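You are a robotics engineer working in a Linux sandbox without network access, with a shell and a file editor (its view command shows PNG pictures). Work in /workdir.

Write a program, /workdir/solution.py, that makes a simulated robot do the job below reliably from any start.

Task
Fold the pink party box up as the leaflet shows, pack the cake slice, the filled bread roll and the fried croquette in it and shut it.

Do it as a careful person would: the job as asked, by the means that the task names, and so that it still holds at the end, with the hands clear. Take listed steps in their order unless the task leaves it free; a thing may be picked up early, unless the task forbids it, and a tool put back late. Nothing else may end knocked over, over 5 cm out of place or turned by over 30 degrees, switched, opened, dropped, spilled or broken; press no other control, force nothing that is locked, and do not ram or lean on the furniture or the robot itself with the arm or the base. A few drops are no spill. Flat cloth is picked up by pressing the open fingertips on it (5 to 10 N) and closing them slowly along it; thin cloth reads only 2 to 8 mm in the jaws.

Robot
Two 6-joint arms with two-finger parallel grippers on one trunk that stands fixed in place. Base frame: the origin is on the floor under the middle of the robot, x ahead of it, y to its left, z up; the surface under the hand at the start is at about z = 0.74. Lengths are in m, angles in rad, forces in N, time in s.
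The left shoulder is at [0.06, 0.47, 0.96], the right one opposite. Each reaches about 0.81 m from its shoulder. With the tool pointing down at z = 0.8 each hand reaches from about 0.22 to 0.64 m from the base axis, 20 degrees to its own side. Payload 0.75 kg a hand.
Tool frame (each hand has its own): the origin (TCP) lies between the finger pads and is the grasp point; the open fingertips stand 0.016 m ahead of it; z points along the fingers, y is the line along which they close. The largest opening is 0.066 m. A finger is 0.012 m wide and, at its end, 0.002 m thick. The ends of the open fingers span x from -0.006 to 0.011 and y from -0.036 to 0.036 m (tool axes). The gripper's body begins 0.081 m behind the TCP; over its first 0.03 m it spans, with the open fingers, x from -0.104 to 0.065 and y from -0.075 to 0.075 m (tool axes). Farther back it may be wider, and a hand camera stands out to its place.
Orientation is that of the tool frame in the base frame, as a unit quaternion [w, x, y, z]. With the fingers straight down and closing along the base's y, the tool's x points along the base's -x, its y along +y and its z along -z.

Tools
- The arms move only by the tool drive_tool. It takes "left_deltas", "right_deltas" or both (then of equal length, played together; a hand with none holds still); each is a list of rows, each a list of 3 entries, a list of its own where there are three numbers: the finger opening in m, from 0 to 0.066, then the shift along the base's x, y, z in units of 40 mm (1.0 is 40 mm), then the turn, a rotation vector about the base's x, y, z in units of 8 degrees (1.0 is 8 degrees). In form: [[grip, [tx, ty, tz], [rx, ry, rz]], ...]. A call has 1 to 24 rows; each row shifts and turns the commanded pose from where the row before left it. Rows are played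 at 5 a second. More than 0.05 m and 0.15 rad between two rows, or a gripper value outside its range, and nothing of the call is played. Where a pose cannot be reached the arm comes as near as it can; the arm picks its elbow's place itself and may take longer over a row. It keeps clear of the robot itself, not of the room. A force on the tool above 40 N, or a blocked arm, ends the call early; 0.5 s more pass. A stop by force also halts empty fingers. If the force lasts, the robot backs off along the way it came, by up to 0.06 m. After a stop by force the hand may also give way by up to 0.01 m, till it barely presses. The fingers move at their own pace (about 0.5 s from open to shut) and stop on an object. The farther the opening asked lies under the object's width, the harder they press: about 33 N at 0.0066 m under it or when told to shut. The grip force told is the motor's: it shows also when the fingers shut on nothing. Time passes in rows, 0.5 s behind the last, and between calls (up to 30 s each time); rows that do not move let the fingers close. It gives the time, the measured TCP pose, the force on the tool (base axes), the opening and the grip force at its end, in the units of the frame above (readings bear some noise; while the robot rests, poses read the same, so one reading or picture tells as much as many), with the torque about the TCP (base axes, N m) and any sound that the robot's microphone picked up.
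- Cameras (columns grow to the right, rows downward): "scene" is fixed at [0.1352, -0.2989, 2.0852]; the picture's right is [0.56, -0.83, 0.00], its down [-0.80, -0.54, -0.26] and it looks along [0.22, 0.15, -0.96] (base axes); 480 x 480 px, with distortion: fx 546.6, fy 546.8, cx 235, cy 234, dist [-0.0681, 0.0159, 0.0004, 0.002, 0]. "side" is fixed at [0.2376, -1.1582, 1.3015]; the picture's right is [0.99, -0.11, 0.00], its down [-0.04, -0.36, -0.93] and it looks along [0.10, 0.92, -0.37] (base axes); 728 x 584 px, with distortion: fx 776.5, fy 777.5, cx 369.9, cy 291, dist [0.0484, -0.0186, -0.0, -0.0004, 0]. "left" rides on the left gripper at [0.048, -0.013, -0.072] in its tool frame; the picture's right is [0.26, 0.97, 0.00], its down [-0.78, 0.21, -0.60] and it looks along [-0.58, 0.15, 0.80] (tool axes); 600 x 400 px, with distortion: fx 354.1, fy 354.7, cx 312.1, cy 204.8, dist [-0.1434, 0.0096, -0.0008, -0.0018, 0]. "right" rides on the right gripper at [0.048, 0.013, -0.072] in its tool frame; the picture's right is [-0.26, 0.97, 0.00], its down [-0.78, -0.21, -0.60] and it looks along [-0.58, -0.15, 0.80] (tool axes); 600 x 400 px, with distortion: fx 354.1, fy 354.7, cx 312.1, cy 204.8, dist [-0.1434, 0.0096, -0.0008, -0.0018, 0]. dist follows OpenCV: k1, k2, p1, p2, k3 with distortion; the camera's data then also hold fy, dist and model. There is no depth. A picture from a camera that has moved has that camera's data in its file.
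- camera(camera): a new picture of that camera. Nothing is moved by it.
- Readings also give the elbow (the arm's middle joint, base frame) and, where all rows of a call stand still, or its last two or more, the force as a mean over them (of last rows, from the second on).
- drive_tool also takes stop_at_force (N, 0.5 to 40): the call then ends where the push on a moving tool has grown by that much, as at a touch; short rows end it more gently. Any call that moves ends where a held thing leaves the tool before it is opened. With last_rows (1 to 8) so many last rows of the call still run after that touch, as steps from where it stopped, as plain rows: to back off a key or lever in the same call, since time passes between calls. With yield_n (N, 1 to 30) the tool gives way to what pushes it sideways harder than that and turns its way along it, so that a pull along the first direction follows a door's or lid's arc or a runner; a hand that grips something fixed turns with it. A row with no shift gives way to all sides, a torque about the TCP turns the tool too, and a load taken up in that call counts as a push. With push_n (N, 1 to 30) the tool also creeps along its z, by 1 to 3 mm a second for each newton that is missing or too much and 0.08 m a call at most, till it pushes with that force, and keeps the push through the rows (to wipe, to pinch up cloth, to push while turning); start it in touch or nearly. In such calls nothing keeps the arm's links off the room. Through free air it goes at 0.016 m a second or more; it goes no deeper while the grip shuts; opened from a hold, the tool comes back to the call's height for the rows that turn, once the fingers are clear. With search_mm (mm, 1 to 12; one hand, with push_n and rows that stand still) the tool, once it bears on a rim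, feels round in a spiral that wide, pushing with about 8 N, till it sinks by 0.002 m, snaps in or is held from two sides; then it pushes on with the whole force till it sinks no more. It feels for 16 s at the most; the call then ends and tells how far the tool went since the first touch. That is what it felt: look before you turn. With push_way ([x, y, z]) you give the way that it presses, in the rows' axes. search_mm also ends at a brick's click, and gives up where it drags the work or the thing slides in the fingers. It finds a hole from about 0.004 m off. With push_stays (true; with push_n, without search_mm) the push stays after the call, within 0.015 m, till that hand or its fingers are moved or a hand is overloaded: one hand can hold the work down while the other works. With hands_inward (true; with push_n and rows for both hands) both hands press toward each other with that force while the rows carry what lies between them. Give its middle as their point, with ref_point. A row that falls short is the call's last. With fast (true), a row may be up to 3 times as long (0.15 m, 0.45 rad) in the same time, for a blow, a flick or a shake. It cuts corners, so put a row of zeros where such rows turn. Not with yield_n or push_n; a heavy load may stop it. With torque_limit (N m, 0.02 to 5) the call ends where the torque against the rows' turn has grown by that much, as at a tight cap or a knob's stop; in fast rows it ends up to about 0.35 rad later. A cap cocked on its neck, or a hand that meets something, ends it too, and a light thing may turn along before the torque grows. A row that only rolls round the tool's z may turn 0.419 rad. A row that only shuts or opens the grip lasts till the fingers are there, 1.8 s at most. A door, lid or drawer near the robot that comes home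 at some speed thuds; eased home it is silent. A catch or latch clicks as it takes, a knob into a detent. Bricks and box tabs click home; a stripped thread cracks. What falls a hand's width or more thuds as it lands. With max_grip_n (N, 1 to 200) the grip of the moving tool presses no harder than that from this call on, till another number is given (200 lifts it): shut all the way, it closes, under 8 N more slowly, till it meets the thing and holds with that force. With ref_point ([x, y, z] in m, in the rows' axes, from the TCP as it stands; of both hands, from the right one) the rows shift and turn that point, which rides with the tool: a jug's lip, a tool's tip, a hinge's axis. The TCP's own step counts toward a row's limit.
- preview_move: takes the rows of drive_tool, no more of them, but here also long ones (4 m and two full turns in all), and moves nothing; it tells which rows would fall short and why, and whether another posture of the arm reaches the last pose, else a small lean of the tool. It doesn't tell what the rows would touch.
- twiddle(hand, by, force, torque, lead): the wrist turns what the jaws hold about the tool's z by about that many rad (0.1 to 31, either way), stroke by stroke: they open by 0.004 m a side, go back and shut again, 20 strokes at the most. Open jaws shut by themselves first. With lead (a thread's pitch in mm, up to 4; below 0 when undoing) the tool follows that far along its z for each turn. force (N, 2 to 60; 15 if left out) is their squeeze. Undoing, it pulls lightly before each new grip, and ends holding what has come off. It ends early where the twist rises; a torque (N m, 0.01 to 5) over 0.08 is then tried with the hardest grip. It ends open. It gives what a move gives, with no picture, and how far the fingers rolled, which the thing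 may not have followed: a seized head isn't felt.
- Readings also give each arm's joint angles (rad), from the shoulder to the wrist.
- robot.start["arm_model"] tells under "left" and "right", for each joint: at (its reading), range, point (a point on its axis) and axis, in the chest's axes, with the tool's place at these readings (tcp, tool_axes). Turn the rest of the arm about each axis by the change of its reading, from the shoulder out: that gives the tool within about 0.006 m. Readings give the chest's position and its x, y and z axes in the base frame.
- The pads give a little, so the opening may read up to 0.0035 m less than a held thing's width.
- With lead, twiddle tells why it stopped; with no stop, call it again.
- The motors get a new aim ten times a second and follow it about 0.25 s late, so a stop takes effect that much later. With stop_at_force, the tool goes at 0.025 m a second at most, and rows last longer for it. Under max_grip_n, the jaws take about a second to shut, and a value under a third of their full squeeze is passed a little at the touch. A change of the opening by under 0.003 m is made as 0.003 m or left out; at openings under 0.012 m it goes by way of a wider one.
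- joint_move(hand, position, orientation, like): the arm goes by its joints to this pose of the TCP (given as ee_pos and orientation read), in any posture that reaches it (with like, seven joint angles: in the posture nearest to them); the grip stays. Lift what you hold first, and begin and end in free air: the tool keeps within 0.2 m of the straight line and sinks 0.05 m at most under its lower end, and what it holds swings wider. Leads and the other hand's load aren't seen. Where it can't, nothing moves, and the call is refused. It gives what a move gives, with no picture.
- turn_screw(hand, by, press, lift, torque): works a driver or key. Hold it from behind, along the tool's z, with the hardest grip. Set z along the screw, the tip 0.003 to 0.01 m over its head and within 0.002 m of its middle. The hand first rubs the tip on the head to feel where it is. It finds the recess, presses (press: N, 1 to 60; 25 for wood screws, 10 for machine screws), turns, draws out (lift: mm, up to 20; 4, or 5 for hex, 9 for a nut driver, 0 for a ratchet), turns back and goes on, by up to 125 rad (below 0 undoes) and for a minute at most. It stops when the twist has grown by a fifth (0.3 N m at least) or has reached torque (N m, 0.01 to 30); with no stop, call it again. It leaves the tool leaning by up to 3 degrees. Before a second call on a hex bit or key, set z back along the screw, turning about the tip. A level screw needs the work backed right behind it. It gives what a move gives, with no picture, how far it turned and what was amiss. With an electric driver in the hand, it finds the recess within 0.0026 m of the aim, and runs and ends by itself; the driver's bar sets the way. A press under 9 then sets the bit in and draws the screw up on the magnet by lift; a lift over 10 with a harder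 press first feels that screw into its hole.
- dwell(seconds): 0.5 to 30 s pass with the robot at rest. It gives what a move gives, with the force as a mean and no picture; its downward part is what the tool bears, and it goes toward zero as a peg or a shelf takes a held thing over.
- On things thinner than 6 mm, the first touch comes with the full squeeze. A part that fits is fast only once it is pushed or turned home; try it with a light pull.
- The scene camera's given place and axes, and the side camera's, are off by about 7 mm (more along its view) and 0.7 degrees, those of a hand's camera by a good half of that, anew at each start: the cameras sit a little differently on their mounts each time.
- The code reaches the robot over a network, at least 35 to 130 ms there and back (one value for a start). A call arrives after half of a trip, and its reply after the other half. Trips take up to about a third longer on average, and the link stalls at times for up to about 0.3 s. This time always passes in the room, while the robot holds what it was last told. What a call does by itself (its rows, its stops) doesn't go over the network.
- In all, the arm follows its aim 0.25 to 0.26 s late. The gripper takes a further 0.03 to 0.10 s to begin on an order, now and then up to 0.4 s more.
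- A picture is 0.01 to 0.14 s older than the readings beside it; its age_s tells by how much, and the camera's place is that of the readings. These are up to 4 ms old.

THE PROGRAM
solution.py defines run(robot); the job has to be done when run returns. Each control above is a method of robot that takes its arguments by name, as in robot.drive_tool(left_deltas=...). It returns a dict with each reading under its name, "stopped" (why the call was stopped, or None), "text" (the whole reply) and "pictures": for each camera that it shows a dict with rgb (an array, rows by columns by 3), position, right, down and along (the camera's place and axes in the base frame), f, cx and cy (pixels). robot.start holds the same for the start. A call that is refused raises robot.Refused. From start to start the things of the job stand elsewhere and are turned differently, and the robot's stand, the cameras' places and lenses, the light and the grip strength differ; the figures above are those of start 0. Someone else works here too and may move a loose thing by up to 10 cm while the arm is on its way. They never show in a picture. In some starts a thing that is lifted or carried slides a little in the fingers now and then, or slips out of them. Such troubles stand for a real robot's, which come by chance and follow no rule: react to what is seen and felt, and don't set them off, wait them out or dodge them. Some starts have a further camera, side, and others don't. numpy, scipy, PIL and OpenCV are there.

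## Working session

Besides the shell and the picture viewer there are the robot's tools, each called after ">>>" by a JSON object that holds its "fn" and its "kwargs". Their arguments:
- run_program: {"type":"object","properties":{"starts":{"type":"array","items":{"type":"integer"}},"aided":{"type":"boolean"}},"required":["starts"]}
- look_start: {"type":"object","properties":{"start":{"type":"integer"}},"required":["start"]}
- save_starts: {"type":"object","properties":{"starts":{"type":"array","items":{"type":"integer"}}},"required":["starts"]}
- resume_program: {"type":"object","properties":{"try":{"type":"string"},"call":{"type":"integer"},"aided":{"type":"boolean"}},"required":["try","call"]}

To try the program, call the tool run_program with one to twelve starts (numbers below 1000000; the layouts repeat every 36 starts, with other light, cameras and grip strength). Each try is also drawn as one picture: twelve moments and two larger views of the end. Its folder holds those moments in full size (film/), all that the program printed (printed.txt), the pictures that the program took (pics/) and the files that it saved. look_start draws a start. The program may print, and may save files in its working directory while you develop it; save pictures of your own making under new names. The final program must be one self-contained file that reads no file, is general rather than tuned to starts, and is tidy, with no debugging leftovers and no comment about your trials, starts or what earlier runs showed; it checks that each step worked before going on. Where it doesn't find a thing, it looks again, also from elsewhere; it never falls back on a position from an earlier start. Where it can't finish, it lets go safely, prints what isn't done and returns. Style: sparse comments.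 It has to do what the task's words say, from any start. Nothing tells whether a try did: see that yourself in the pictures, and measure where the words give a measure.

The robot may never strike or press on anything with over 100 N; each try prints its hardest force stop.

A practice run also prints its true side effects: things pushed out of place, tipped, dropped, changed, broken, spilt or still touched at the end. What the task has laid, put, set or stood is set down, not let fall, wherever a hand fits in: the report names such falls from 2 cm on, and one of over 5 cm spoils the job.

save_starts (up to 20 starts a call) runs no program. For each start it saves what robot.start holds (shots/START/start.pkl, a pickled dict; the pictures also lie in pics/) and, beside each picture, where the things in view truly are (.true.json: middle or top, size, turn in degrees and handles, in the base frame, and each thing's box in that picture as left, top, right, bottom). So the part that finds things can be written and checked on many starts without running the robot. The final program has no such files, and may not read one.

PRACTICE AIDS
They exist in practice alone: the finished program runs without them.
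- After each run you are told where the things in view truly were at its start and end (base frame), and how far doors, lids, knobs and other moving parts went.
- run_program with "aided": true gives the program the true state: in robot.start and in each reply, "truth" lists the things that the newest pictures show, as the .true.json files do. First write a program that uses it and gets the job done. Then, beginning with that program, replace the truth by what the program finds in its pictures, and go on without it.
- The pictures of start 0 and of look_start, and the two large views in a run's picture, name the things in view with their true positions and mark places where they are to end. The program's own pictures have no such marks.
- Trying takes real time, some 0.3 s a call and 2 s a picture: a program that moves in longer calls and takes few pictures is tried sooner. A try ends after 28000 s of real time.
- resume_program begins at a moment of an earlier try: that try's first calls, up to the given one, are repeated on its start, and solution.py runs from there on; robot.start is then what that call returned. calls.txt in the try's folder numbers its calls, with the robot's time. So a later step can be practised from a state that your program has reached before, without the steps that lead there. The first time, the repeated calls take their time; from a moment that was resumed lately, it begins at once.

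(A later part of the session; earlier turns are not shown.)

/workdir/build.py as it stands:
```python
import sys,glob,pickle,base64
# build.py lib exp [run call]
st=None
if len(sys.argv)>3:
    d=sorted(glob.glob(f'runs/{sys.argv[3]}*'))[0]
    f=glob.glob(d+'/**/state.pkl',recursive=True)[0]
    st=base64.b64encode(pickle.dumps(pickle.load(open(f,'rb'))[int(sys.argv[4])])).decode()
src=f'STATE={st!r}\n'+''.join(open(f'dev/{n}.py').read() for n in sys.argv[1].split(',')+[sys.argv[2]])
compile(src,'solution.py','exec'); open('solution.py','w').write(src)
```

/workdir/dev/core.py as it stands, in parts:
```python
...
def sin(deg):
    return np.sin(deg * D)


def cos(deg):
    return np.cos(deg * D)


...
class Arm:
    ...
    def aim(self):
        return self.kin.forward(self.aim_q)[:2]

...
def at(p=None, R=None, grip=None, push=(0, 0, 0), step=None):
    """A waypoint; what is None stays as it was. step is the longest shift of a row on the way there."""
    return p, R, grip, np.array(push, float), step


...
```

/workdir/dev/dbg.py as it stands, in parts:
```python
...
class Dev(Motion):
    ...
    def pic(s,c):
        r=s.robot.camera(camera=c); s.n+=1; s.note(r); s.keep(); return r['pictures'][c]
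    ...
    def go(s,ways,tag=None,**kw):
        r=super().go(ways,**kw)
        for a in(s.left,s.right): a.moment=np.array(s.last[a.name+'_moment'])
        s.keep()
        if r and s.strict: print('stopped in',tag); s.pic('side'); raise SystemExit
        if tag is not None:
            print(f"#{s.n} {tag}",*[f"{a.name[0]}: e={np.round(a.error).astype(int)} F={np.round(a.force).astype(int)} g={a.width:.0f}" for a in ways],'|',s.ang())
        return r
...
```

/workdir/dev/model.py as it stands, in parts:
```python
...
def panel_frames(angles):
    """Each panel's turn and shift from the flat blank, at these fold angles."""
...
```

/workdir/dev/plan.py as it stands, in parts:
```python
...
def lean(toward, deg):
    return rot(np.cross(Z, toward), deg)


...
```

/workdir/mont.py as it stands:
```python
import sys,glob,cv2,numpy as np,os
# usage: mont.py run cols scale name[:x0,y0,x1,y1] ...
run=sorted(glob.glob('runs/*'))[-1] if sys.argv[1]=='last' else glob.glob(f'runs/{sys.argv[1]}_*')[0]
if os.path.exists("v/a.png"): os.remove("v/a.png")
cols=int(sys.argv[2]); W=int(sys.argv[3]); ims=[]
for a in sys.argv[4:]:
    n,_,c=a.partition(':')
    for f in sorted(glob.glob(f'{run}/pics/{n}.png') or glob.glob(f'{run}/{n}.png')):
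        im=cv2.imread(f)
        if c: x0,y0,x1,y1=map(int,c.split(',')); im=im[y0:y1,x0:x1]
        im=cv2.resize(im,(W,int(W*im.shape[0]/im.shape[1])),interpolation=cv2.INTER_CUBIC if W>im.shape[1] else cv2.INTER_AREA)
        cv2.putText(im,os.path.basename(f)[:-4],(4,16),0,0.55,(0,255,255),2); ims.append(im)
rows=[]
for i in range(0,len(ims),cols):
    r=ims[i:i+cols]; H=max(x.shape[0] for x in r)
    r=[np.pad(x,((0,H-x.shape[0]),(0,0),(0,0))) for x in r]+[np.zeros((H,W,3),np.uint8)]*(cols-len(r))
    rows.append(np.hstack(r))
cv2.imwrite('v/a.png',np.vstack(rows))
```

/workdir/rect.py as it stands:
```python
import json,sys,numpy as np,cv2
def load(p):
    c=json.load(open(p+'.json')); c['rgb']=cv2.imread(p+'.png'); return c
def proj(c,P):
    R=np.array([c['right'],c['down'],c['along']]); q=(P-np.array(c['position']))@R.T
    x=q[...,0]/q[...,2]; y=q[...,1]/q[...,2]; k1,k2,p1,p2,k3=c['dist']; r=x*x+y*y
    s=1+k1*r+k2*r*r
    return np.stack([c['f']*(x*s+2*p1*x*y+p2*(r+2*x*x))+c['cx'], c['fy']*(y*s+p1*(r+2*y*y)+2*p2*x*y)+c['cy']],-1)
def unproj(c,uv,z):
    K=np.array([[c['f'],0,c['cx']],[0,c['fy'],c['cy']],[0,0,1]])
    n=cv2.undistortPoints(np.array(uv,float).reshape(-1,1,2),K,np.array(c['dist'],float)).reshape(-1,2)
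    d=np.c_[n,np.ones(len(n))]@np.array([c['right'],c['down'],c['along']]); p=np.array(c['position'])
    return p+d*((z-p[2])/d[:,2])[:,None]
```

>>> {"fn": "resume_program", "kwargs": {"try": "043_start0", "call": 158, "aided": true}}

```text
start 0: the program ran to its end; ended at 325 s after 11 calls; force stops 0; side effects: cajita is still touched; cajita right back ear is still touched; picture: runs/044_start0/film.png
truly, at the start (base frame, m): pink party box middle [0.442, 0.023, 0.741], turned 6.0 degrees; cake slice middle [0.299, -0.232, 0.754], turned -64.0 degrees; pink party box inside top [0.442, 0.025, 0.743], turned 6.0 degrees; filled bread roll middle [0.508, -0.228, 0.754], turned -114.0 degrees; fried croquette middle [0.609, -0.286, 0.75], turned 136.0 degrees; pink party box left side middle [0.332, 0.012, 0.741], turned to -0.0 degrees (shut 90.0, open 0.0); pink party box inner wall middle [0.459, -0.136, 0.741], turned to -0.0 degrees (shut 90.0, open 0.0); pink party box left front ear middle [0.342, -0.08, 0.741], turned to -0.0 degrees (shut 90.0, open 0.0); pink party box left back ear middle [0.322, 0.104, 0.741], turned to 0.0 degrees (shut 90.0, open 0.0); pink party box wall top middle [0.455, -0.104, 0.741], turned to -0.0 degrees (shut 90.0, open 0.0); pink party box front wall middle [0.452, -0.072, 0.741], turned to -0.0 degrees (shut 90.0, open 0.0); pink party box back wall middle [0.432, 0.119, 0.741], turned to -0.0 degrees (shut 90.0, open 0.0); pink party box left lid wing middle [0.324, 0.201, 0.741], turned to 0.0 degrees (shut 90.0, open 0.0); pink party box lid middle [0.422, 0.209, 0.741], turned to -0.0 degrees (shut 90.0, open 0.0); pink party box right side middle [0.552, 0.035, 0.741], turned to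 -0.0 degrees (shut 90.0, open 0.0); pink party box right front ear middle [0.562, -0.057, 0.741], turned to -0.0 degrees (shut 90.0, open 0.0)
truly, at the end (base frame, m): pink party box middle [0.39, 0.069, 0.741], turned 3.0 degrees; cake slice middle [0.299, -0.232, 0.754], turned -64.0 degrees; pink party box inside top [0.39, 0.071, 0.743], turned 3.0 degrees; filled bread roll middle [0.508, -0.228, 0.754], turned -114.0 degrees; fried croquette middle [0.609, -0.286, 0.75], turned 136.0 degrees; pink party box back wall middle [0.385, 0.165, 0.742], turned to 0.0 degrees (shut 90.0, open 0.0); pink party box right back ear middle [0.438, 0.137, 0.771], turned to 87.0 degrees (shut 90.0, open 0.0); pink party box left back ear middle [0.334, 0.131, 0.77], turned to 85.8 degrees (shut 90.0, open 0.0); pink party box wall top middle [0.394, 0.006, 0.801], turned to 69.5 degrees (shut 90.0, open 0.0); pink party box inner wall middle [0.394, 0.01, 0.773], turned to 108.7 degrees (shut 90.0, open 0.0); pink party box front wall middle [0.394, 0.002, 0.771], turned to 89.8 degrees (shut 90.0, open 0.0); pink party box right side middle [0.472, 0.074, 0.771], turned to 90.0 degrees (shut 90.0, open 0.0); pink party box left side middle [0.309, 0.064, 0.771], turned to 90.0 degrees (shut 90.0, open 0.0); pink party box lid middle [0.379, 0.255, 0.742], turned to -0.0 degrees (shut 90.0, open 0.0); pink party box right lid wing middle [0.477, 0.264, 0.742], turned to 0.0 degrees (shut 90.0, open 0.0); pink party box left lid wing middle [0.281, 0.252, 0.742], turned to 0.0 degrees (shut 90.0, open 0.0)
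truly, parts that move: pink party box left side turns from 90 (shut) to 0 (open) degrees: -0 at the start, -0 to 90 on the way, 90 at the end; pink party box inner wall turns from 90 (shut) to 0 (open) degrees: -0 at the start, -0 to 110.3 on the way, 108.7 at the end; pink party box left front ear turns from 90 (shut) to 0 (open) degrees: -0 at the start, -0 to -0 on the way, -0 at the end; pink party box left back ear turns from 90 (shut) to 0 (open) degrees: 0 at the start, 0 to 85.8 on the way, 85.8 at the end; pink party box wall top turns from 90 (shut) to 0 (open) degrees: -0 at the start, -0 to 96 on the way, 69.5 at the end; pink party box front wall turns from 90 (shut) to 0 (open) degrees: -0 at the start, -0 to 90.4 on the way, 89.8 at the end; pink party box back wall turns from 90 (shut) to 0 (open) degrees: -0 at the start, -0 to -0 on the way, 0 at the end; pink party box left lid wing turns from 90 (shut) to 0 (open) degrees: 0 at the start, 0 to 0 on the way, 0 at the end
['stopped', 'text', 'time', 'left_ee_pos', 'left_orientation', 'left_wrist_force', 'left_moment', 'left_grip_width', 'left_grip_force', 'left_joint angles', 'left_elbow', 'right_ee_pos', 'right_orientation', 'right_wrist_force', 'right_moment', 'right_grip_width', 'right_grip_force', 'right_joint angles', 'right_elbow', 'chest position', 'chest axes', 'taken', 'pictures', 'arm_model']
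#159 look r: e=[-3  2 -1] F=[ -5 -12   0] g=30 | fw=90 iw=109 lbe=86 ls=90 rbe=87 rs=90 wt=70 box=390,69,3
#161 over r: e=[ 4 -2 -1] F=[ 6 11 -2] g=0 |  box=390,69,3
#162 press5 r: e=[-5  1 -3] F=[ 1 -1  6] g=0 |  box=390,69,3
#163 press10 r: e=[-5  1 -3] F=[ 1  3 14] g=0 |  box=390,69,3
#164 press15 r: e=[-5  1 -3] F=[ 2  2 18] g=0 |  box=390,69,3
#165 press22 r: e=[-5  1 -3] F=[-4 -7 24] g=0 |  box=390,69,3
time: 321.9
left_ee_pos: [0.3851, 0.1259, 0.7545]
left_orientation: [-0.032, -0.31, 0.906, -0.287]
left_wrist_force: [-1.2, 3.4, 24.3]
left_mean force: [-1.48, 3.18, 23.6]
left_moment: [-0.14, -0.06, -0.02]
left_grip_width: 0.0
left_grip_force: 22.6
left_joint angles: [0.665, 0.606, 0.0, 1.96, 1.307, 0.374, 0.122]
left_elbow: [0.233, 0.3338, 1.1731]
right_ee_pos: [0.3834, 0.0065, 0.815]
right_orientation: [-0.001, 0.985, 0.024, 0.168]
right_wrist_force: [-3.6, -7.3, 23.6]
right_mean force: [-2.7, -7.55, 23.47]
right_moment: [-0.03, -0.26, 0.08]
right_grip_width: 0.0
right_grip_force: 25.7
right_joint angles: [1.075, 0.833, 0.0, 1.129, -0.342, 1.028, -1.962]
right_elbow: [0.1851, -0.24, 1.1181]
right joints allow a turn about the tool's z of: [4.887, -1.047]
chest position: [-0.0005, -0.0001, 0.9599]
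chest axes: [[1.0, 0.0, 0.0006], [0.0, 1.0, 0.0001], [-0.0006, -0.0001, 1.0]]
#166 up r: e=[-7  4 -1] F=[-1  0 -4] g=0 |  box=390,69,3
#167 look r: e=[-7  3  1] F=[ -6 -11   0] g=30 |  box=390,69,3
#169  |  box=390,69,3
```

```bash
cd /workdir; ls runs/044_start0/pics | tail -12;  python3 mont.py last 2 700 '2*_right' '2*_side:290,240,490,400'
```

```text
199_side.json
199_side.png
202_right.json
202_right.png
210_right.json
210_right.png
211_side.json
211_side.png
```

View /workdir/v/a.png

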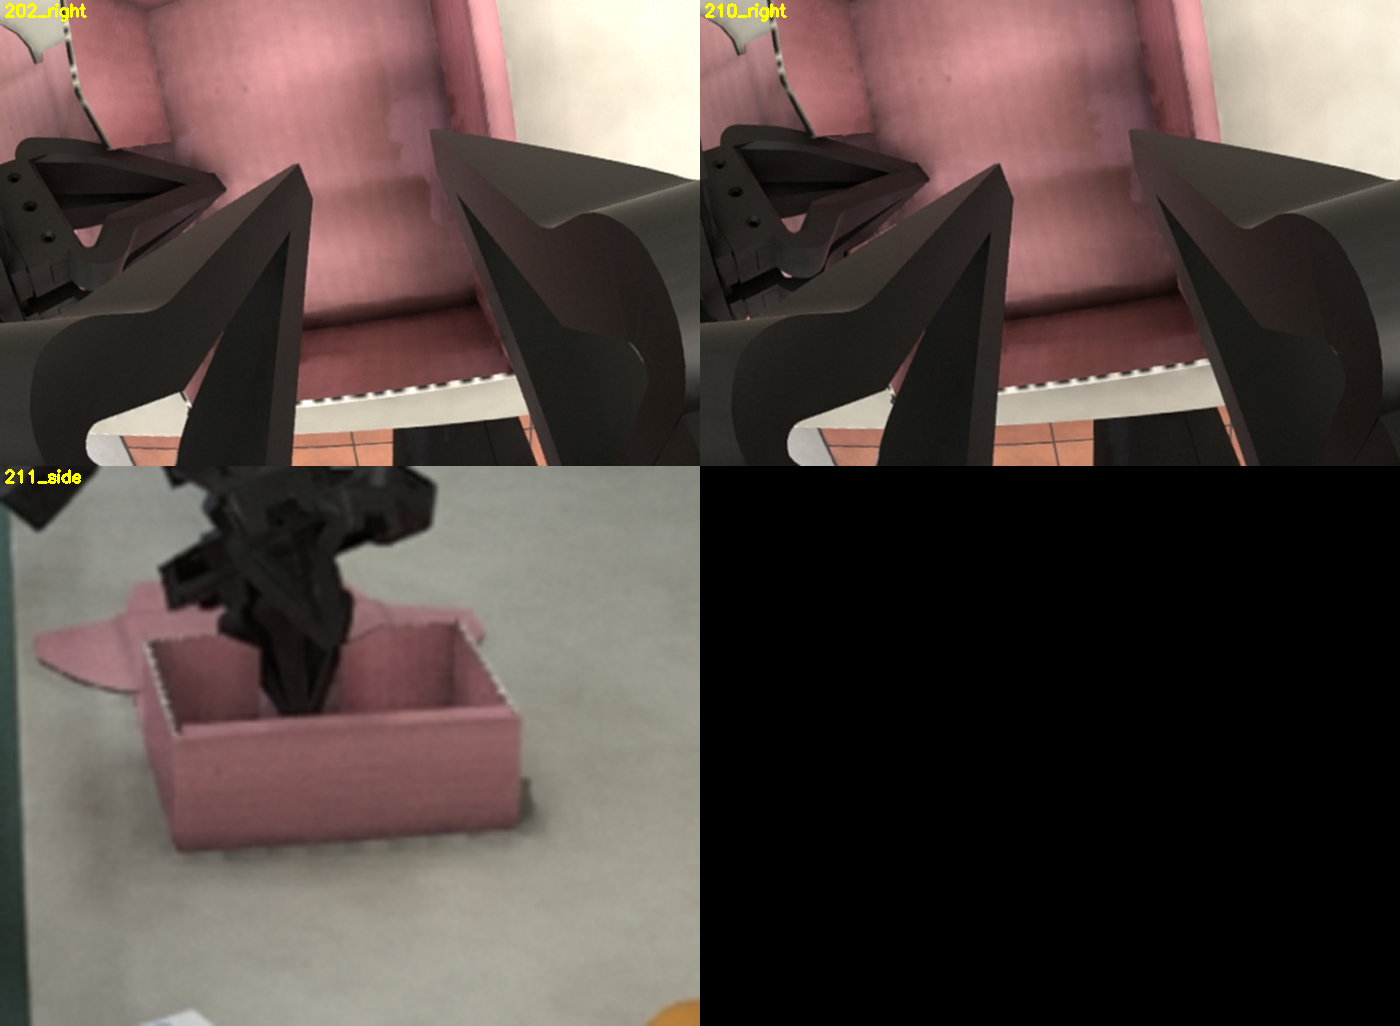

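```bash
cd /workdir; cat r1.py | head -30; python3 mont.py 003 2 700 '00[2479]_left'
```

```text
from rect import *
import sys
def rectify(c,cen,yaw,s=3,z=0.743):
    ys,xs=np.meshgrid(np.arange(-210*s,320*s)/s,np.arange(-160*s,160*s)/s)
    a=np.radians(yaw); P=np.stack([cen[0]+(xs*np.cos(a)-ys*np.sin(a))/1000,cen[1]+(xs*np.sin(a)+ys*np.cos(a))/1000,xs*0+z],-1)
    uv=proj(c,P).astype(np.float32)
    return cv2.remap(c['rgb'],uv[...,0],uv[...,1],cv2.INTER_CUBIC)
if __name__=='__main__':
    ims=[rectify(load('runs/005_start0/pics/'+n),(0.442,0.023),6.2,1.5) for n in ['015_left','017_left','020_left','025_right','027_right','000_left']]
    for im in ims:
        for x in(-139.7,-81.5,81.5,139.7): cv2.line(im,(0,int((x+160)*1.5)),(900,int((x+160)*1.5)),(0,255,0),1)
        for y in(-188.5,-66.6,66.7,124.6,247.1): cv2.line(im,(int((y+210)*1.5),0),(int((y+210)*1.5),900),(0,255,0),1)
    cv2.imwrite('v/a.png',np.vstack([np.hstack(ims[i:i+2]) for i in(0,2,4)]))
```

View /workdir/v/a.png

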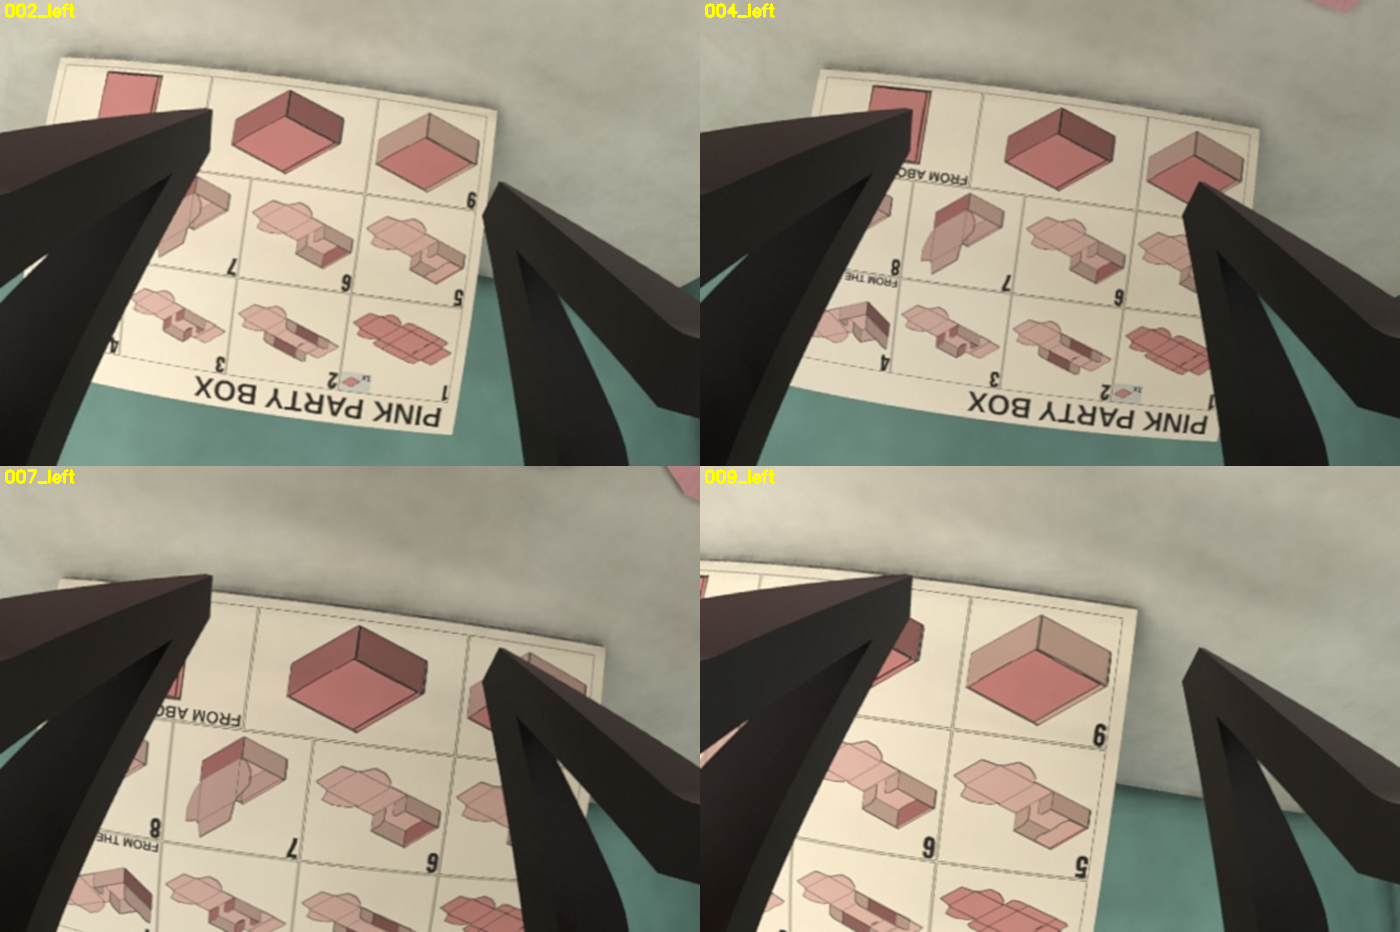

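```bash
cd /workdir; cat > /tmp/r2.py <<'E'
import sys; sys.path.insert(0,'/workdir')
from rect import *
def rectify(c,cen,yaw,s=6,z=0.743):
    xs,ys=np.meshgrid(np.arange(-110*s,110*s)/s,np.arange(-40*s,-200*s,-1)/s)
    a=np.radians(yaw); P=np.stack([cen[0]+(xs*np.cos(a)-ys*np.sin(a))/1000,cen[1]+(xs*np.sin(a)+ys*np.cos(a))/1000,xs*0+z],-1)
    uv=proj(c,P).astype(np.float32)
    return cv2.remap(c['rgb'],uv[...,0],uv[...,1],cv2.INTER_CUBIC)
ims=[rectify(load('runs/005_start0/pics/'+n),(0.442,0.023),6.2,3) for n in ['015_left','017_left','020_left','025_right','027_right','000_left']]
cv2.imwrite('v/a.png',np.vstack([np.hstack(ims[i:i+2]) for i in(0,2,4)]))
E
python3 /tmp/r2.py
```

```text
(no output)
```

View /workdir/v/a.png

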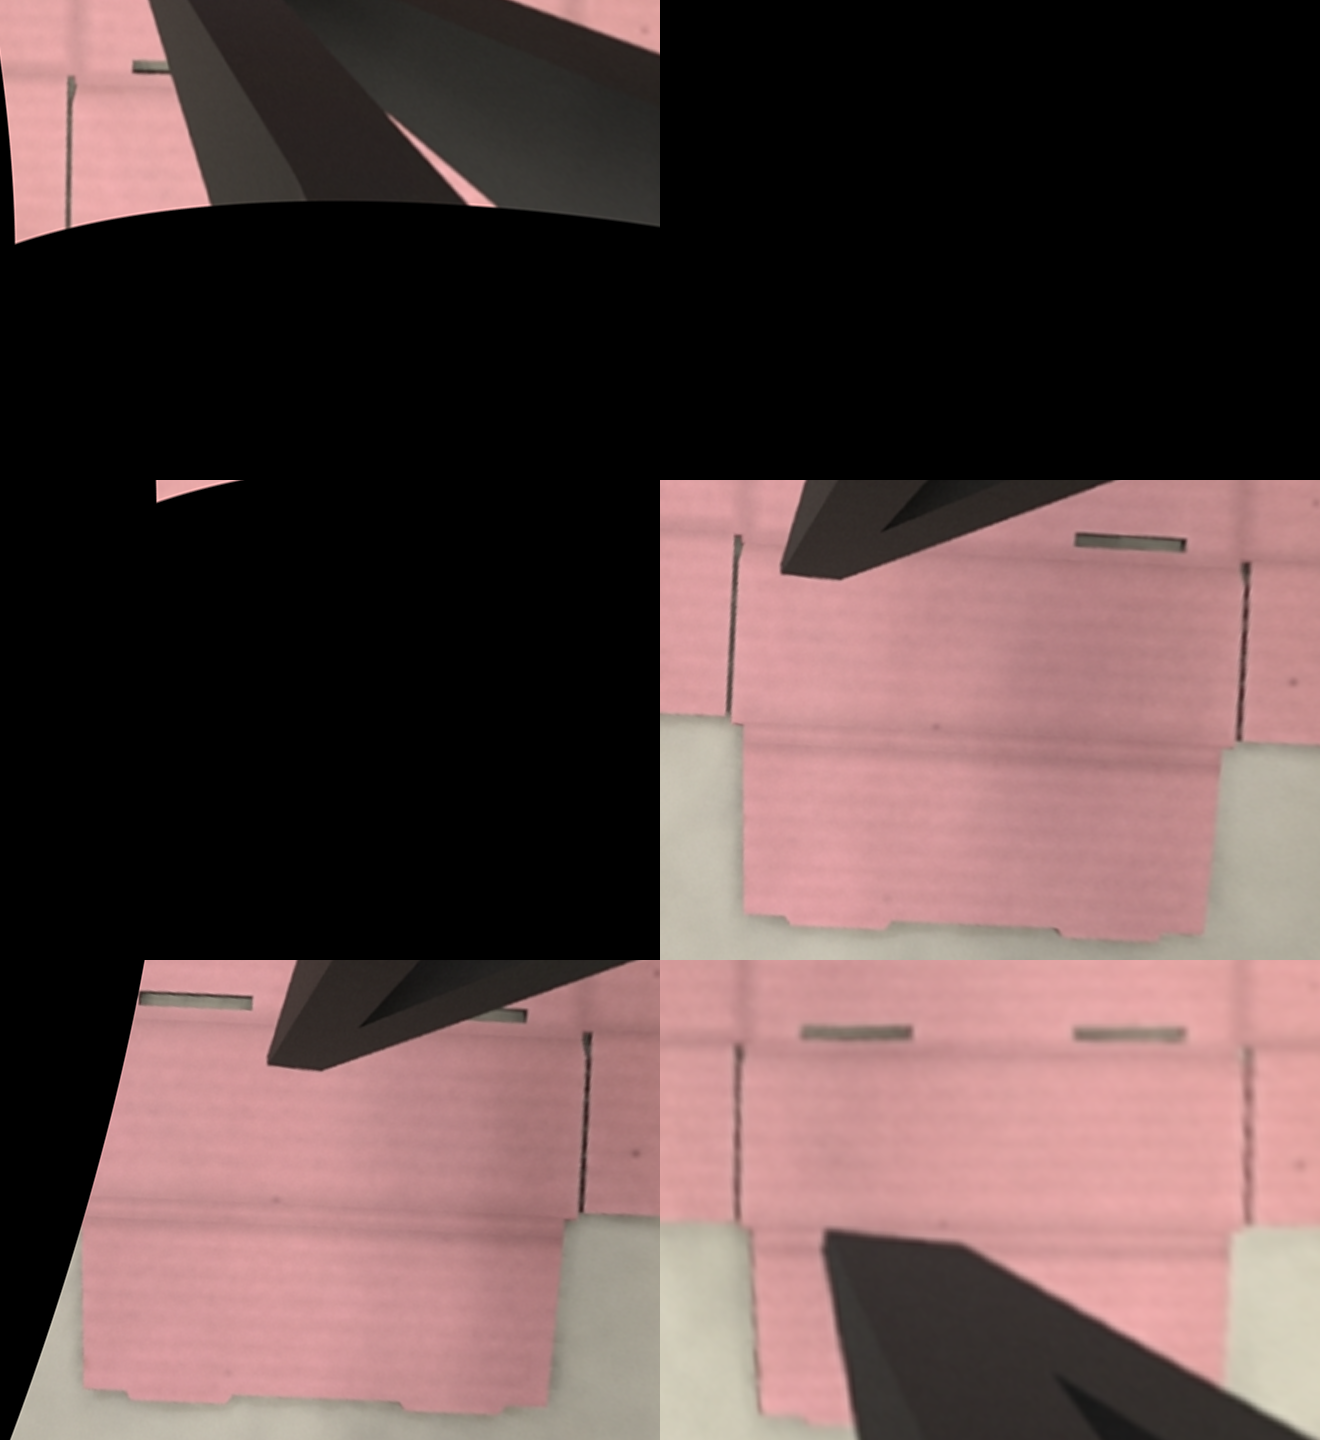

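```bash
cd /workdir; cat >> dev/dbg.py <<'E'
def tab(m):
    a=[m.T[n]['now'] for n in('front wall','wall top','inner wall')]
    R,t=panel_frames(dict(zip(('front','top','inner'),a)))['inner']
    print('   tab',a,np.round(R@(0,-190.4,1.5)+t,2)[1:],'grip',round(m.right.width,1),m.last['right_grip_force'],m.last.get('sound',''))
E
cat > dev/e8.py <<'E'
def job(m):
    box=m.box(); a=m.right; m.strict=False; m.pic('side'); tab(m)
    m.go({a:[at(box(0,-63,85),grip=30),at(box(0,-63,7),step=15)]},tag='low'); tab(m)
    m.go({a:[at(grip=0)]},hold=8,tag='sq'); tab(m)
    m.go({a:[at(push=-Z*15)]},hold=3,tag='down'); tab(m)
    m.go({a:[at(push=box.y*-10)]},hold=3,tag='out'); tab(m)
    m.go({a:[at()]},hold=3,tag='none'); tab(m)
    for f in (20,15,10,6,3):
        m.go({a:[at(grip=0)]},hold=5,max_grip_n=f); tab(m)
    m.go({a:[at(grip=30)]},hold=3,max_grip_n=200,tag='open'); tab(m)
E
python3 build.py core,model,dbg,plan,ops e8 044 169
```

```text
(no output)
```

>>> {"fn": "resume_program", "kwargs": {"try": "044_start0", "call": 169, "aided": true}}

```text
start 0: the program ran to its end; ended at 345 s after 12 calls; force stops 0; side effects: cajita is still touched; cajita front is still touched; cajita right back ear is still touched; picture: runs/045_start0/film.png
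truly, at the start (base frame, m): pink party box middle [0.442, 0.023, 0.741], turned 6.0 degrees; cake slice middle [0.299, -0.232, 0.754], turned -64.0 degrees; pink party box inside top [0.442, 0.025, 0.743], turned 6.0 degrees; filled bread roll middle [0.508, -0.228, 0.754], turned -114.0 degrees; fried croquette middle [0.609, -0.286, 0.75], turned 136.0 degrees; pink party box left side middle [0.332, 0.012, 0.741], turned to -0.0 degrees (shut 90.0, open 0.0); pink party box inner wall middle [0.459, -0.136, 0.741], turned to -0.0 degrees (shut 90.0, open 0.0); pink party box left front ear middle [0.342, -0.08, 0.741], turned to -0.0 degrees (shut 90.0, open 0.0); pink party box left back ear middle [0.322, 0.104, 0.741], turned to 0.0 degrees (shut 90.0, open 0.0); pink party box wall top middle [0.455, -0.104, 0.741], turned to -0.0 degrees (shut 90.0, open 0.0); pink party box front wall middle [0.452, -0.072, 0.741], turned to -0.0 degrees (shut 90.0, open 0.0); pink party box back wall middle [0.432, 0.119, 0.741], turned to -0.0 degrees (shut 90.0, open 0.0); pink party box left lid wing middle [0.324, 0.201, 0.741], turned to 0.0 degrees (shut 90.0, open 0.0); pink party box lid middle [0.422, 0.209, 0.741], turned to -0.0 degrees (shut 90.0, open 0.0); pink party box right side middle [0.552, 0.035, 0.741], turned to -0.0 degrees (shut 90.0, open 0.0); pink party box right front ear middle [0.562, -0.057, 0.741], turned to -0.0 degrees (shut 90.0, open 0.0)
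truly, at the end (base frame, m): pink party box middle [0.391, 0.069, 0.741], turned 4.0 degrees; cake slice middle [0.299, -0.232, 0.754], turned -64.0 degrees; pink party box inside top [0.391, 0.071, 0.743], turned 4.0 degrees; filled bread roll middle [0.508, -0.228, 0.754], turned -114.0 degrees; fried croquette middle [0.609, -0.286, 0.75], turned 136.0 degrees; pink party box inner wall middle [0.395, 0.01, 0.773], turned to 109.2 degrees (shut 90.0, open 0.0); pink party box front wall middle [0.395, 0.003, 0.771], turned to 89.9 degrees (shut 90.0, open 0.0); pink party box wall top middle [0.395, 0.006, 0.801], turned to 69.4 degrees (shut 90.0, open 0.0); pink party box back wall middle [0.385, 0.165, 0.742], turned to 0.1 degrees (shut 90.0, open 0.0); pink party box right back ear middle [0.439, 0.137, 0.771], turned to 87.2 degrees (shut 90.0, open 0.0); pink party box left back ear middle [0.335, 0.131, 0.77], turned to 85.7 degrees (shut 90.0, open 0.0); pink party box left side middle [0.31, 0.064, 0.771], turned to 90.0 degrees (shut 90.0, open 0.0); pink party box right side middle [0.472, 0.074, 0.771], turned to 89.9 degrees (shut 90.0, open 0.0); pink party box lid middle [0.379, 0.255, 0.742], turned to -0.2 degrees (shut 90.0, open 0.0); pink party box right lid wing middle [0.476, 0.265, 0.742], turned to 0.0 degrees (shut 90.0, open 0.0); pink party box left lid wing middle [0.28, 0.251, 0.742], turned to 0.0 degrees (shut 90.0, open 0.0)
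truly, parts that move: pink party box left side turns from 90 (shut) to 0 (open) degrees: -0 at the start, -0 to 90 on the way, 90 at the end; pink party box inner wall turns from 90 (shut) to 0 (open) degrees: -0 at the start, -0 to 110.8 on the way, 109.2 at the end; pink party box left front ear turns from 90 (shut) to 0 (open) degrees: -0 at the start, -0 to -0 on the way, -0 at the end; pink party box left back ear turns from 90 (shut) to 0 (open) degrees: 0 at the start, 0 to 85.8 on the way, 85.7 at the end; pink party box wall top turns from 90 (shut) to 0 (open) degrees: -0 at the start, -0 to 71.4 on the way, 69.4 at the end; pink party box front wall turns from 90 (shut) to 0 (open) degrees: -0 at the start, -0 to 90.3 on the way, 89.9 at the end; pink party box back wall turns from 90 (shut) to 0 (open) degrees: -0 at the start, -0 to 1 on the way, 0.1 at the end; pink party box left lid wing turns from 90 (shut) to 0 (open) degrees: 0 at the start, 0 to 0 on the way, 0 at the end
   tab [89.8, 69.5, 108.7] [-58.2   3. ] grip 30.0 0.1 
#171 low r: e=[ 1 -1  0] F=[-1 -2  2] g=30 | fw=90 iw=109 lbe=86 ls=90 rbe=87 rs=90 wt=70 box=390,69,3
   tab [89.8, 69.5, 108.7] [-58.2   3. ] grip 30.0 0.0 
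#172 sq r: e=[ 2 -4  0] F=[-2 -1  6] g=8 | iw=111 box=391,69,4
   tab [90.3, 69.2, 110.8] [-60.   3.] grip 8.4 33.0 
#173 down r: e=[ 3 -4  0] F=[ 0  2 20] g=8 |  box=391,69,4
   tab [90.3, 69.4, 110.7] [-60.1   2.9] grip 8.4 33.2 
#174 out r: e=[ 2 -4  0] F=[-3  2 -3] g=8 |  box=391,69,4
   tab [90.1, 69.8, 110.3] [-60.1   2.9] grip 8.4 32.8 
#175 none r: e=[ 2 -4  1] F=[ 4  2 -5] g=8 |  box=391,69,4
   tab [90.2, 69.4, 110.7] [-60.1   2.9] grip 8.4 32.5 
   tab [90.2, 69.4, 110.7] [-60.1   2.9] grip 8.4 20.8 
   tab [90.1, 69.4, 110.6] [-60.   3.] grip 8.4 16.7 
   tab [90.0, 69.6, 110.5] [-60.1   2.9] grip 8.7 10.3 
   tab [90.0, 69.6, 110.5] [-60.1   2.9] grip 8.7 6.6 
   tab [89.9, 71.4, 108.7] [-60.1   2.7] grip 9.1 3.5 
#181 open r: e=[-5  6  4] F=[ 1  1 -3] g=30 | iw=109 box=391,69,4
   tab [89.9, 69.4, 109.2] [-58.6   3. ] grip 30.4 0.7
```

```bash
cd /workdir; cat > dev/e8.py <<'E'
def job(m):
    box=m.box(); a=m.right; m.strict=False; m.pic('side'); tab(m)
    m.go({a:[at(box(0,-65,9),step=15)]},tag='low'); tab(m)
    m.go({a:[at(grip=0)]},hold=6,tag='sq'); tab(m)
    for f in (3,3,2,1):
        m.go({a:[at(grip=0)]},hold=8,max_grip_n=f); tab(m)
    if m.T['wall top']['now']<80:
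        a.grip=9
        m.go({a:[at(a.tip-box.y*3,grip=15,push=-box.y*5),at(a.tip-box.y*8,grip=25,push=-box.y*6)]},hold=2,max_grip_n=200,tag='one'); tab(m)
        m.go({a:[at(a.tip-Z*3,push=-box.y*8-Z*6)]},hold=2,tag='down'); tab(m)
        m.go({a:[at(a.tip-Z*3,push=-box.y*8-Z*12)]},hold=2,tag='down'); tab(m)
    m.go({a:[at(box(0,-63,12),grip=30)]},hold=3,max_grip_n=200,tag='open'); tab(m)
E
python3 build.py core,model,dbg,plan,ops e8 045 181
```

```text
(no output)
```

>>> {"fn": "resume_program", "kwargs": {"try": "045_start0", "call": 181, "aided": true}}

```text
start 0: the program ran to its end; ended at 364 s after 11 calls; force stops 0; side effects: cajita is still touched; cajita front is still touched; cajita right back ear is still touched; picture: runs/046_start0/film.png
truly, at the start (base frame, m): pink party box middle [0.442, 0.023, 0.741], turned 6.0 degrees; cake slice middle [0.299, -0.232, 0.754], turned -64.0 degrees; pink party box inside top [0.442, 0.025, 0.743], turned 6.0 degrees; filled bread roll middle [0.508, -0.228, 0.754], turned -114.0 degrees; fried croquette middle [0.609, -0.286, 0.75], turned 136.0 degrees; pink party box left side middle [0.332, 0.012, 0.741], turned to -0.0 degrees (shut 90.0, open 0.0); pink party box inner wall middle [0.459, -0.136, 0.741], turned to -0.0 degrees (shut 90.0, open 0.0); pink party box left front ear middle [0.342, -0.08, 0.741], turned to -0.0 degrees (shut 90.0, open 0.0); pink party box left back ear middle [0.322, 0.104, 0.741], turned to 0.0 degrees (shut 90.0, open 0.0); pink party box wall top middle [0.455, -0.104, 0.741], turned to -0.0 degrees (shut 90.0, open 0.0); pink party box front wall middle [0.452, -0.072, 0.741], turned to -0.0 degrees (shut 90.0, open 0.0); pink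 party box back wall middle [0.432, 0.119, 0.741], turned to -0.0 degrees (shut 90.0, open 0.0); pink party box left lid wing middle [0.324, 0.201, 0.741], turned to 0.0 degrees (shut 90.0, open 0.0); pink party box lid middle [0.422, 0.209, 0.741], turned to -0.0 degrees (shut 90.0, open 0.0); pink party box right side middle [0.552, 0.035, 0.741], turned to -0.0 degrees (shut 90.0, open 0.0); pink party box right front ear middle [0.562, -0.057, 0.741], turned to -0.0 degrees (shut 90.0, open 0.0)
truly, at the end (base frame, m): pink party box middle [0.39, 0.068, 0.741], turned 4.0 degrees; cake slice middle [0.299, -0.232, 0.754], turned -64.0 degrees; pink party box inside top [0.39, 0.07, 0.743], turned 4.0 degrees; filled bread roll middle [0.508, -0.228, 0.754], turned -114.0 degrees; fried croquette middle [0.609, -0.286, 0.75], turned 136.0 degrees; pink party box inner wall middle [0.394, 0.008, 0.772], turned to 101.2 degrees (shut 90.0, open 0.0); pink party box front wall middle [0.395, 0.001, 0.771], turned to 89.7 degrees (shut 90.0, open 0.0); pink party box wall top middle [0.394, 0.005, 0.8], turned to 77.9 degrees (shut 90.0, open 0.0); pink party box back wall middle [0.384, 0.164, 0.742], turned to 0.0 degrees (shut 90.0, open 0.0); pink party box right back ear middle [0.438, 0.136, 0.771], turned to 87.0 degrees (shut 90.0, open 0.0); pink party box left back ear middle [0.334, 0.13, 0.77], turned to 85.7 degrees (shut 90.0, open 0.0); pink party box left side middle [0.309, 0.063, 0.771], turned to 90.0 degrees (shut 90.0, open 0.0); pink party box right side middle [0.472, 0.073, 0.771], turned to 89.9 degrees (shut 90.0, open 0.0); pink party box lid middle [0.379, 0.254, 0.742], turned to -0.0 degrees (shut 90.0, open 0.0); pink party box right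 lid wing middle [0.477, 0.263, 0.742], turned to 0.0 degrees (shut 90.0, open 0.0); pink party box left lid wing middle [0.28, 0.251, 0.742], turned to 0.0 degrees (shut 90.0, open 0.0)
truly, parts that move: pink party box left side turns from 90 (shut) to 0 (open) degrees: -0 at the start, -0 to 90 on the way, 90 at the end; pink party box inner wall turns from 90 (shut) to 0 (open) degrees: -0 at the start, -0 to 110.8 on the way, 101.2 at the end; pink party box left front ear turns from 90 (shut) to 0 (open) degrees: -0 at the start, -0 to -0 on the way, -0 at the end; pink party box left back ear turns from 90 (shut) to 0 (open) degrees: 0 at the start, 0 to 85.8 on the way, 85.7 at the end; pink party box wall top turns from 90 (shut) to 0 (open) degrees: -0 at the start, -0 to 77.9 on the way, 77.9 at the end; pink party box front wall turns from 90 (shut) to 0 (open) degrees: -0 at the start, -0 to 90.3 on the way, 89.7 at the end; pink party box back wall turns from 90 (shut) to 0 (open) degrees: -0 at the start, -0 to 1 on the way, 0 at the end; pink party box left lid wing turns from 90 (shut) to 0 (open) degrees: 0 at the start, 0 to 0 on the way, 0 at the end
   tab [89.9, 69.4, 109.2] [-58.6   3. ] grip 30.4 1.2 
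#183 low r: e=[ 1 -1  0] F=[ 3  7 -3] g=30 | fw=90 iw=109 lbe=86 ls=90 rbe=87 rs=90 wt=69 box=391,69,4
   tab [89.9, 69.4, 109.2] [-58.6   3. ] grip 30.0 0.0 
#184 sq r: e=[ 1 -2  0] F=[1 1 1] g=8 |  box=391,69,4
   tab [90.2, 69.7, 110.3] [-60.    2.9] grip 8.4 32.9 
   tab [90.0, 70.8, 109.3] [-60.1   2.8] grip 9.1 4.7 
   tab [90.0, 70.8, 109.3] [-60.1   2.8] grip 9.1 4.2 
   tab [90.0, 70.8, 109.3] [-60.1   2.8] grip 9.1 4.0 
   tab [90.0, 70.9, 109.2] [-60.1   2.8] grip 9.1 3.8 
#189 one r: e=[ 1 -1 -2] F=[ 4 13 -6] g=26 |  box=390,68,4
   tab [90.0, 70.7, 109.4] [-60.1   2.8] grip 26.2 2.7 
#190 down r: e=[ 0  0 -1] F=[-1  8  7] g=26 | iw=103 wt=77 box=390,68,4
   tab [89.7, 77.4, 102.9] [-60.1   2.1] grip 26.2 3.1 
#191 down r: e=[0 0 3] F=[-7 -3 21] g=26 |  box=390,68,4
   tab [89.7, 77.9, 102.4] [-60.1   2. ] grip 25.8 2.0 
#192 open r: e=[-3  4  7] F=[-2 -5 -1] g=29 | iw=101 box=390,68,4
   tab [89.7, 77.9, 101.2] [-58.8   2. ] grip 28.9 0.1
```

```bash
cd /workdir; cat > dev/e8.py <<'E'
def job(m):
    box=m.box(); a=m.right; m.strict=False; m.pic('side'); tab(m)
    m.go({a:[at(box(0,-66,30),step=15)]},tag='up'); tab(m)
    m.go({a:[at(box(0,-73,30),push=-box.y*6,step=3)]},hold=2,tag='one'); tab(m)
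    for f in (4,8,12):
        m.go({a:[at(a.tip-Z*2,push=-box.y*8-Z*f)]},hold=2,tag='down'); tab(m)
    m.go({a:[at(box(0,-63,30))]},hold=3,tag='open'); tab(m)
    m.go({a:[at(box(0,-63,85)),at(box(0,-60,80),grip=0)]},hold=2,tag='over',free=True)
    for f in (10,22):
        m.go({a:[at(box(0,-60,61),push=-Z*f,step=5)]},hold=2,tag=f'press{f}'); tab(m)
    m.go({a:[at(box(0,-63,85))]},tag='up'); tab(m); m.pic('side')
E
python3 build.py core,model,dbg,plan,ops e8 046 192
```

```text
(no output)
```

>>> {"fn": "resume_program", "kwargs": {"try": "046_start0", "call": 192, "aided": true}}

```text
start 0: the program ran to its end; ended at 378 s after 12 calls; force stops 0; side effects: cajita is still touched; cajita right back ear is still touched; picture: runs/047_start0/film.png
truly, at the start (base frame, m): pink party box middle [0.442, 0.023, 0.741], turned 6.0 degrees; cake slice middle [0.299, -0.232, 0.754], turned -64.0 degrees; pink party box inside top [0.442, 0.025, 0.743], turned 6.0 degrees; filled bread roll middle [0.508, -0.228, 0.754], turned -114.0 degrees; fried croquette middle [0.609, -0.286, 0.75], turned 136.0 degrees; pink party box left side middle [0.332, 0.012, 0.741], turned to -0.0 degrees (shut 90.0, open 0.0); pink party box inner wall middle [0.459, -0.136, 0.741], turned to -0.0 degrees (shut 90.0, open 0.0); pink party box left front ear middle [0.342, -0.08, 0.741], turned to -0.0 degrees (shut 90.0, open 0.0); pink party box left back ear middle [0.322, 0.104, 0.741], turned to 0.0 degrees (shut 90.0, open 0.0); pink party box wall top middle [0.455, -0.104, 0.741], turned to -0.0 degrees (shut 90.0, open 0.0); pink party box front wall middle [0.452, -0.072, 0.741], turned to -0.0 degrees (shut 90.0, open 0.0); pink party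 box back wall middle [0.432, 0.119, 0.741], turned to -0.0 degrees (shut 90.0, open 0.0); pink party box left lid wing middle [0.324, 0.201, 0.741], turned to 0.0 degrees (shut 90.0, open 0.0); pink party box lid middle [0.422, 0.209, 0.741], turned to -0.0 degrees (shut 90.0, open 0.0); pink party box right side middle [0.552, 0.035, 0.741], turned to -0.0 degrees (shut 90.0, open 0.0); pink party box right front ear middle [0.562, -0.057, 0.741], turned to -0.0 degrees (shut 90.0, open 0.0)
truly, at the end (base frame, m): pink party box middle [0.39, 0.067, 0.741], turned 3.0 degrees; cake slice middle [0.299, -0.232, 0.754], turned -64.0 degrees; pink party box inside top [0.39, 0.069, 0.743], turned 3.0 degrees; filled bread roll middle [0.508, -0.228, 0.754], turned -114.0 degrees; fried croquette middle [0.609, -0.286, 0.75], turned 136.0 degrees; pink party box back wall middle [0.384, 0.163, 0.742], turned to 0.0 degrees (shut 90.0, open 0.0); pink party box wall top middle [0.394, 0.004, 0.799], turned to 93.7 degrees (shut 90.0, open 0.0); pink party box right back ear middle [0.438, 0.135, 0.771], turned to 86.9 degrees (shut 90.0, open 0.0); pink party box left back ear middle [0.334, 0.13, 0.77], turned to 85.7 degrees (shut 90.0, open 0.0); pink party box front wall middle [0.394, 0.001, 0.771], turned to 89.5 degrees (shut 90.0, open 0.0); pink party box inner wall middle [0.393, 0.008, 0.77], turned to 85.6 degrees (shut 90.0, open 0.0); pink party box right front ear middle [0.446, 0.007, 0.771], turned to 89.6 degrees (shut 90.0, open 0.0); pink party box right side middle [0.471, 0.072, 0.771], turned to 89.9 degrees (shut 90.0, open 0.0); pink party box left side middle [0.309, 0.063, 0.771], turned to 90.0 degrees (shut 90.0, open 0.0); pink party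 box lid middle [0.379, 0.253, 0.742], turned to -0.0 degrees (shut 90.0, open 0.0); pink party box right lid wing middle [0.477, 0.262, 0.742], turned to 0.0 degrees (shut 90.0, open 0.0)
truly, parts that move: pink party box left side turns from 90 (shut) to 0 (open) degrees: -0 at the start, -0 to 90 on the way, 90 at the end; pink party box inner wall turns from 90 (shut) to 0 (open) degrees: -0 at the start, -0 to 110.3 on the way, 85.6 at the end; pink party box left front ear turns from 90 (shut) to 0 (open) degrees: -0 at the start, -0 to -0 on the way, -0 at the end; pink party box left back ear turns from 90 (shut) to 0 (open) degrees: 0 at the start, 0 to 85.7 on the way, 85.7 at the end; pink party box wall top turns from 90 (shut) to 0 (open) degrees: -0 at the start, -0 to 94 on the way, 93.7 at the end; pink party box front wall turns from 90 (shut) to 0 (open) degrees: -0 at the start, -0 to 90.4 on the way, 89.5 at the end; pink party box back wall turns from 90 (shut) to 0 (open) degrees: -0 at the start, -0 to 0.1 on the way, 0 at the end; pink party box left lid wing turns from 90 (shut) to 0 (open) degrees: 0 at the start, 0 to 0 on the way, 0 at the end
   tab [89.7, 77.9, 101.2] [-58.8   2. ] grip 28.9 1.1 
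#194 up r: e=[-5  3 -1] F=[ 5 11 -4] g=29 | fw=90 iw=101 lbe=86 ls=90 rbe=87 rfe=90 rs=90 wt=78 box=390,68,4
   tab [89.6, 77.9, 101.2] [-58.8   2. ] grip 28.9 0.0 
#195 one r: e=[ 5 -4 -3] F=[ 6 13 -4] g=29 |  box=390,68,4
   tab [89.7, 78.4, 101.9] [-60.    1.9] grip 29.3 1.9 
#196 down r: e=[ 0  0 -3] F=[-1  5  7] g=30 |  box=390,68,4
   tab [89.7, 79.0, 101.3] [-60.    1.9] grip 29.6 3.9 
#197 down r: e=[-1  0 -8] F=[ 1 10  6] g=30 | wt=80 box=390,68,4
   tab [89.7, 80.0, 100.3] [-60.    1.8] grip 29.6 3.5 
#198 !! heard: click, click
#198 down r: e=[-2  0 -8] F=[-1  7 12] g=30 |  box=390,68,4
   tab [89.7, 80.4, 99.9] [-60.    1.7] grip 30.0 3.4 
#199 open r: e=[-5  4 -3] F=[ 0  0 -4] g=29 | iw=99 box=390,67,3
   tab [89.6, 80.2, 99.0] [-58.9   1.8] grip 28.9 0.6 
#200 over r: e=[-4  4  0] F=[ -5 -10   0] g=0 |  box=390,67,3
#201 press10 r: e=[-2 -2 -2] F=[-3 -2 14] g=0 | iw=98 wt=82 box=390,67,3
   tab [90.4, 81.8, 97.5] [-59.    1.4] grip 0.0 25.9 
#202 press22 r: e=[-2 -2 -4] F=[-4 -4 24] g=0 | iw=86 wt=94 box=390,67,3
   tab [90.4, 94.0, 86.5] [-60.1  -0. ] grip 0.0 26.1 
#203 up r: e=[ 5 -2 -1] F=[ 1  2 -4] g=0 |  box=390,67,3
   tab [89.5, 93.7, 85.6] [-58.9   0.1] grip 0.0 25.9
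```

```bash
cd /workdir; cat > dev/e8.py <<'E'
def job(m):
    box=m.box(); a=m.right; m.strict=False; m.pic('side'); tab(m)
    R=a.aim()[1]
    m.go({a:[at(box(0,-59,14),lean(box.y,-7)@R,step=6)]},tag='low'); tab(m)
    m.go({a:[at(grip=0)]},hold=4,tag='sq'); tab(m)
    p=a.tip
    for d in (0,7,14):
        m.go({a:[at(p,lean(box.y,d)@R)]},hold=1,tag=f'rock{d}'); tab(m)
    m.go({a:[at(R=R,grip=30)]},hold=2,tag='open'); tab(m)
    m.go({a:[at(box(0,-63,85)),at(box(0,-60,80),grip=0)]},hold=2,tag='over',free=True)
    for f in (22,):
        m.go({a:[at(box(0,-60,61),push=-Z*f,step=5)]},hold=2,tag=f'press{f}'); tab(m)
    m.go({a:[at(box(0,-63,85))]},tag='up'); tab(m); m.pic('side')
E
python3 build.py core,model,dbg,plan,ops e8 042 148
```

```text
(no output)
```

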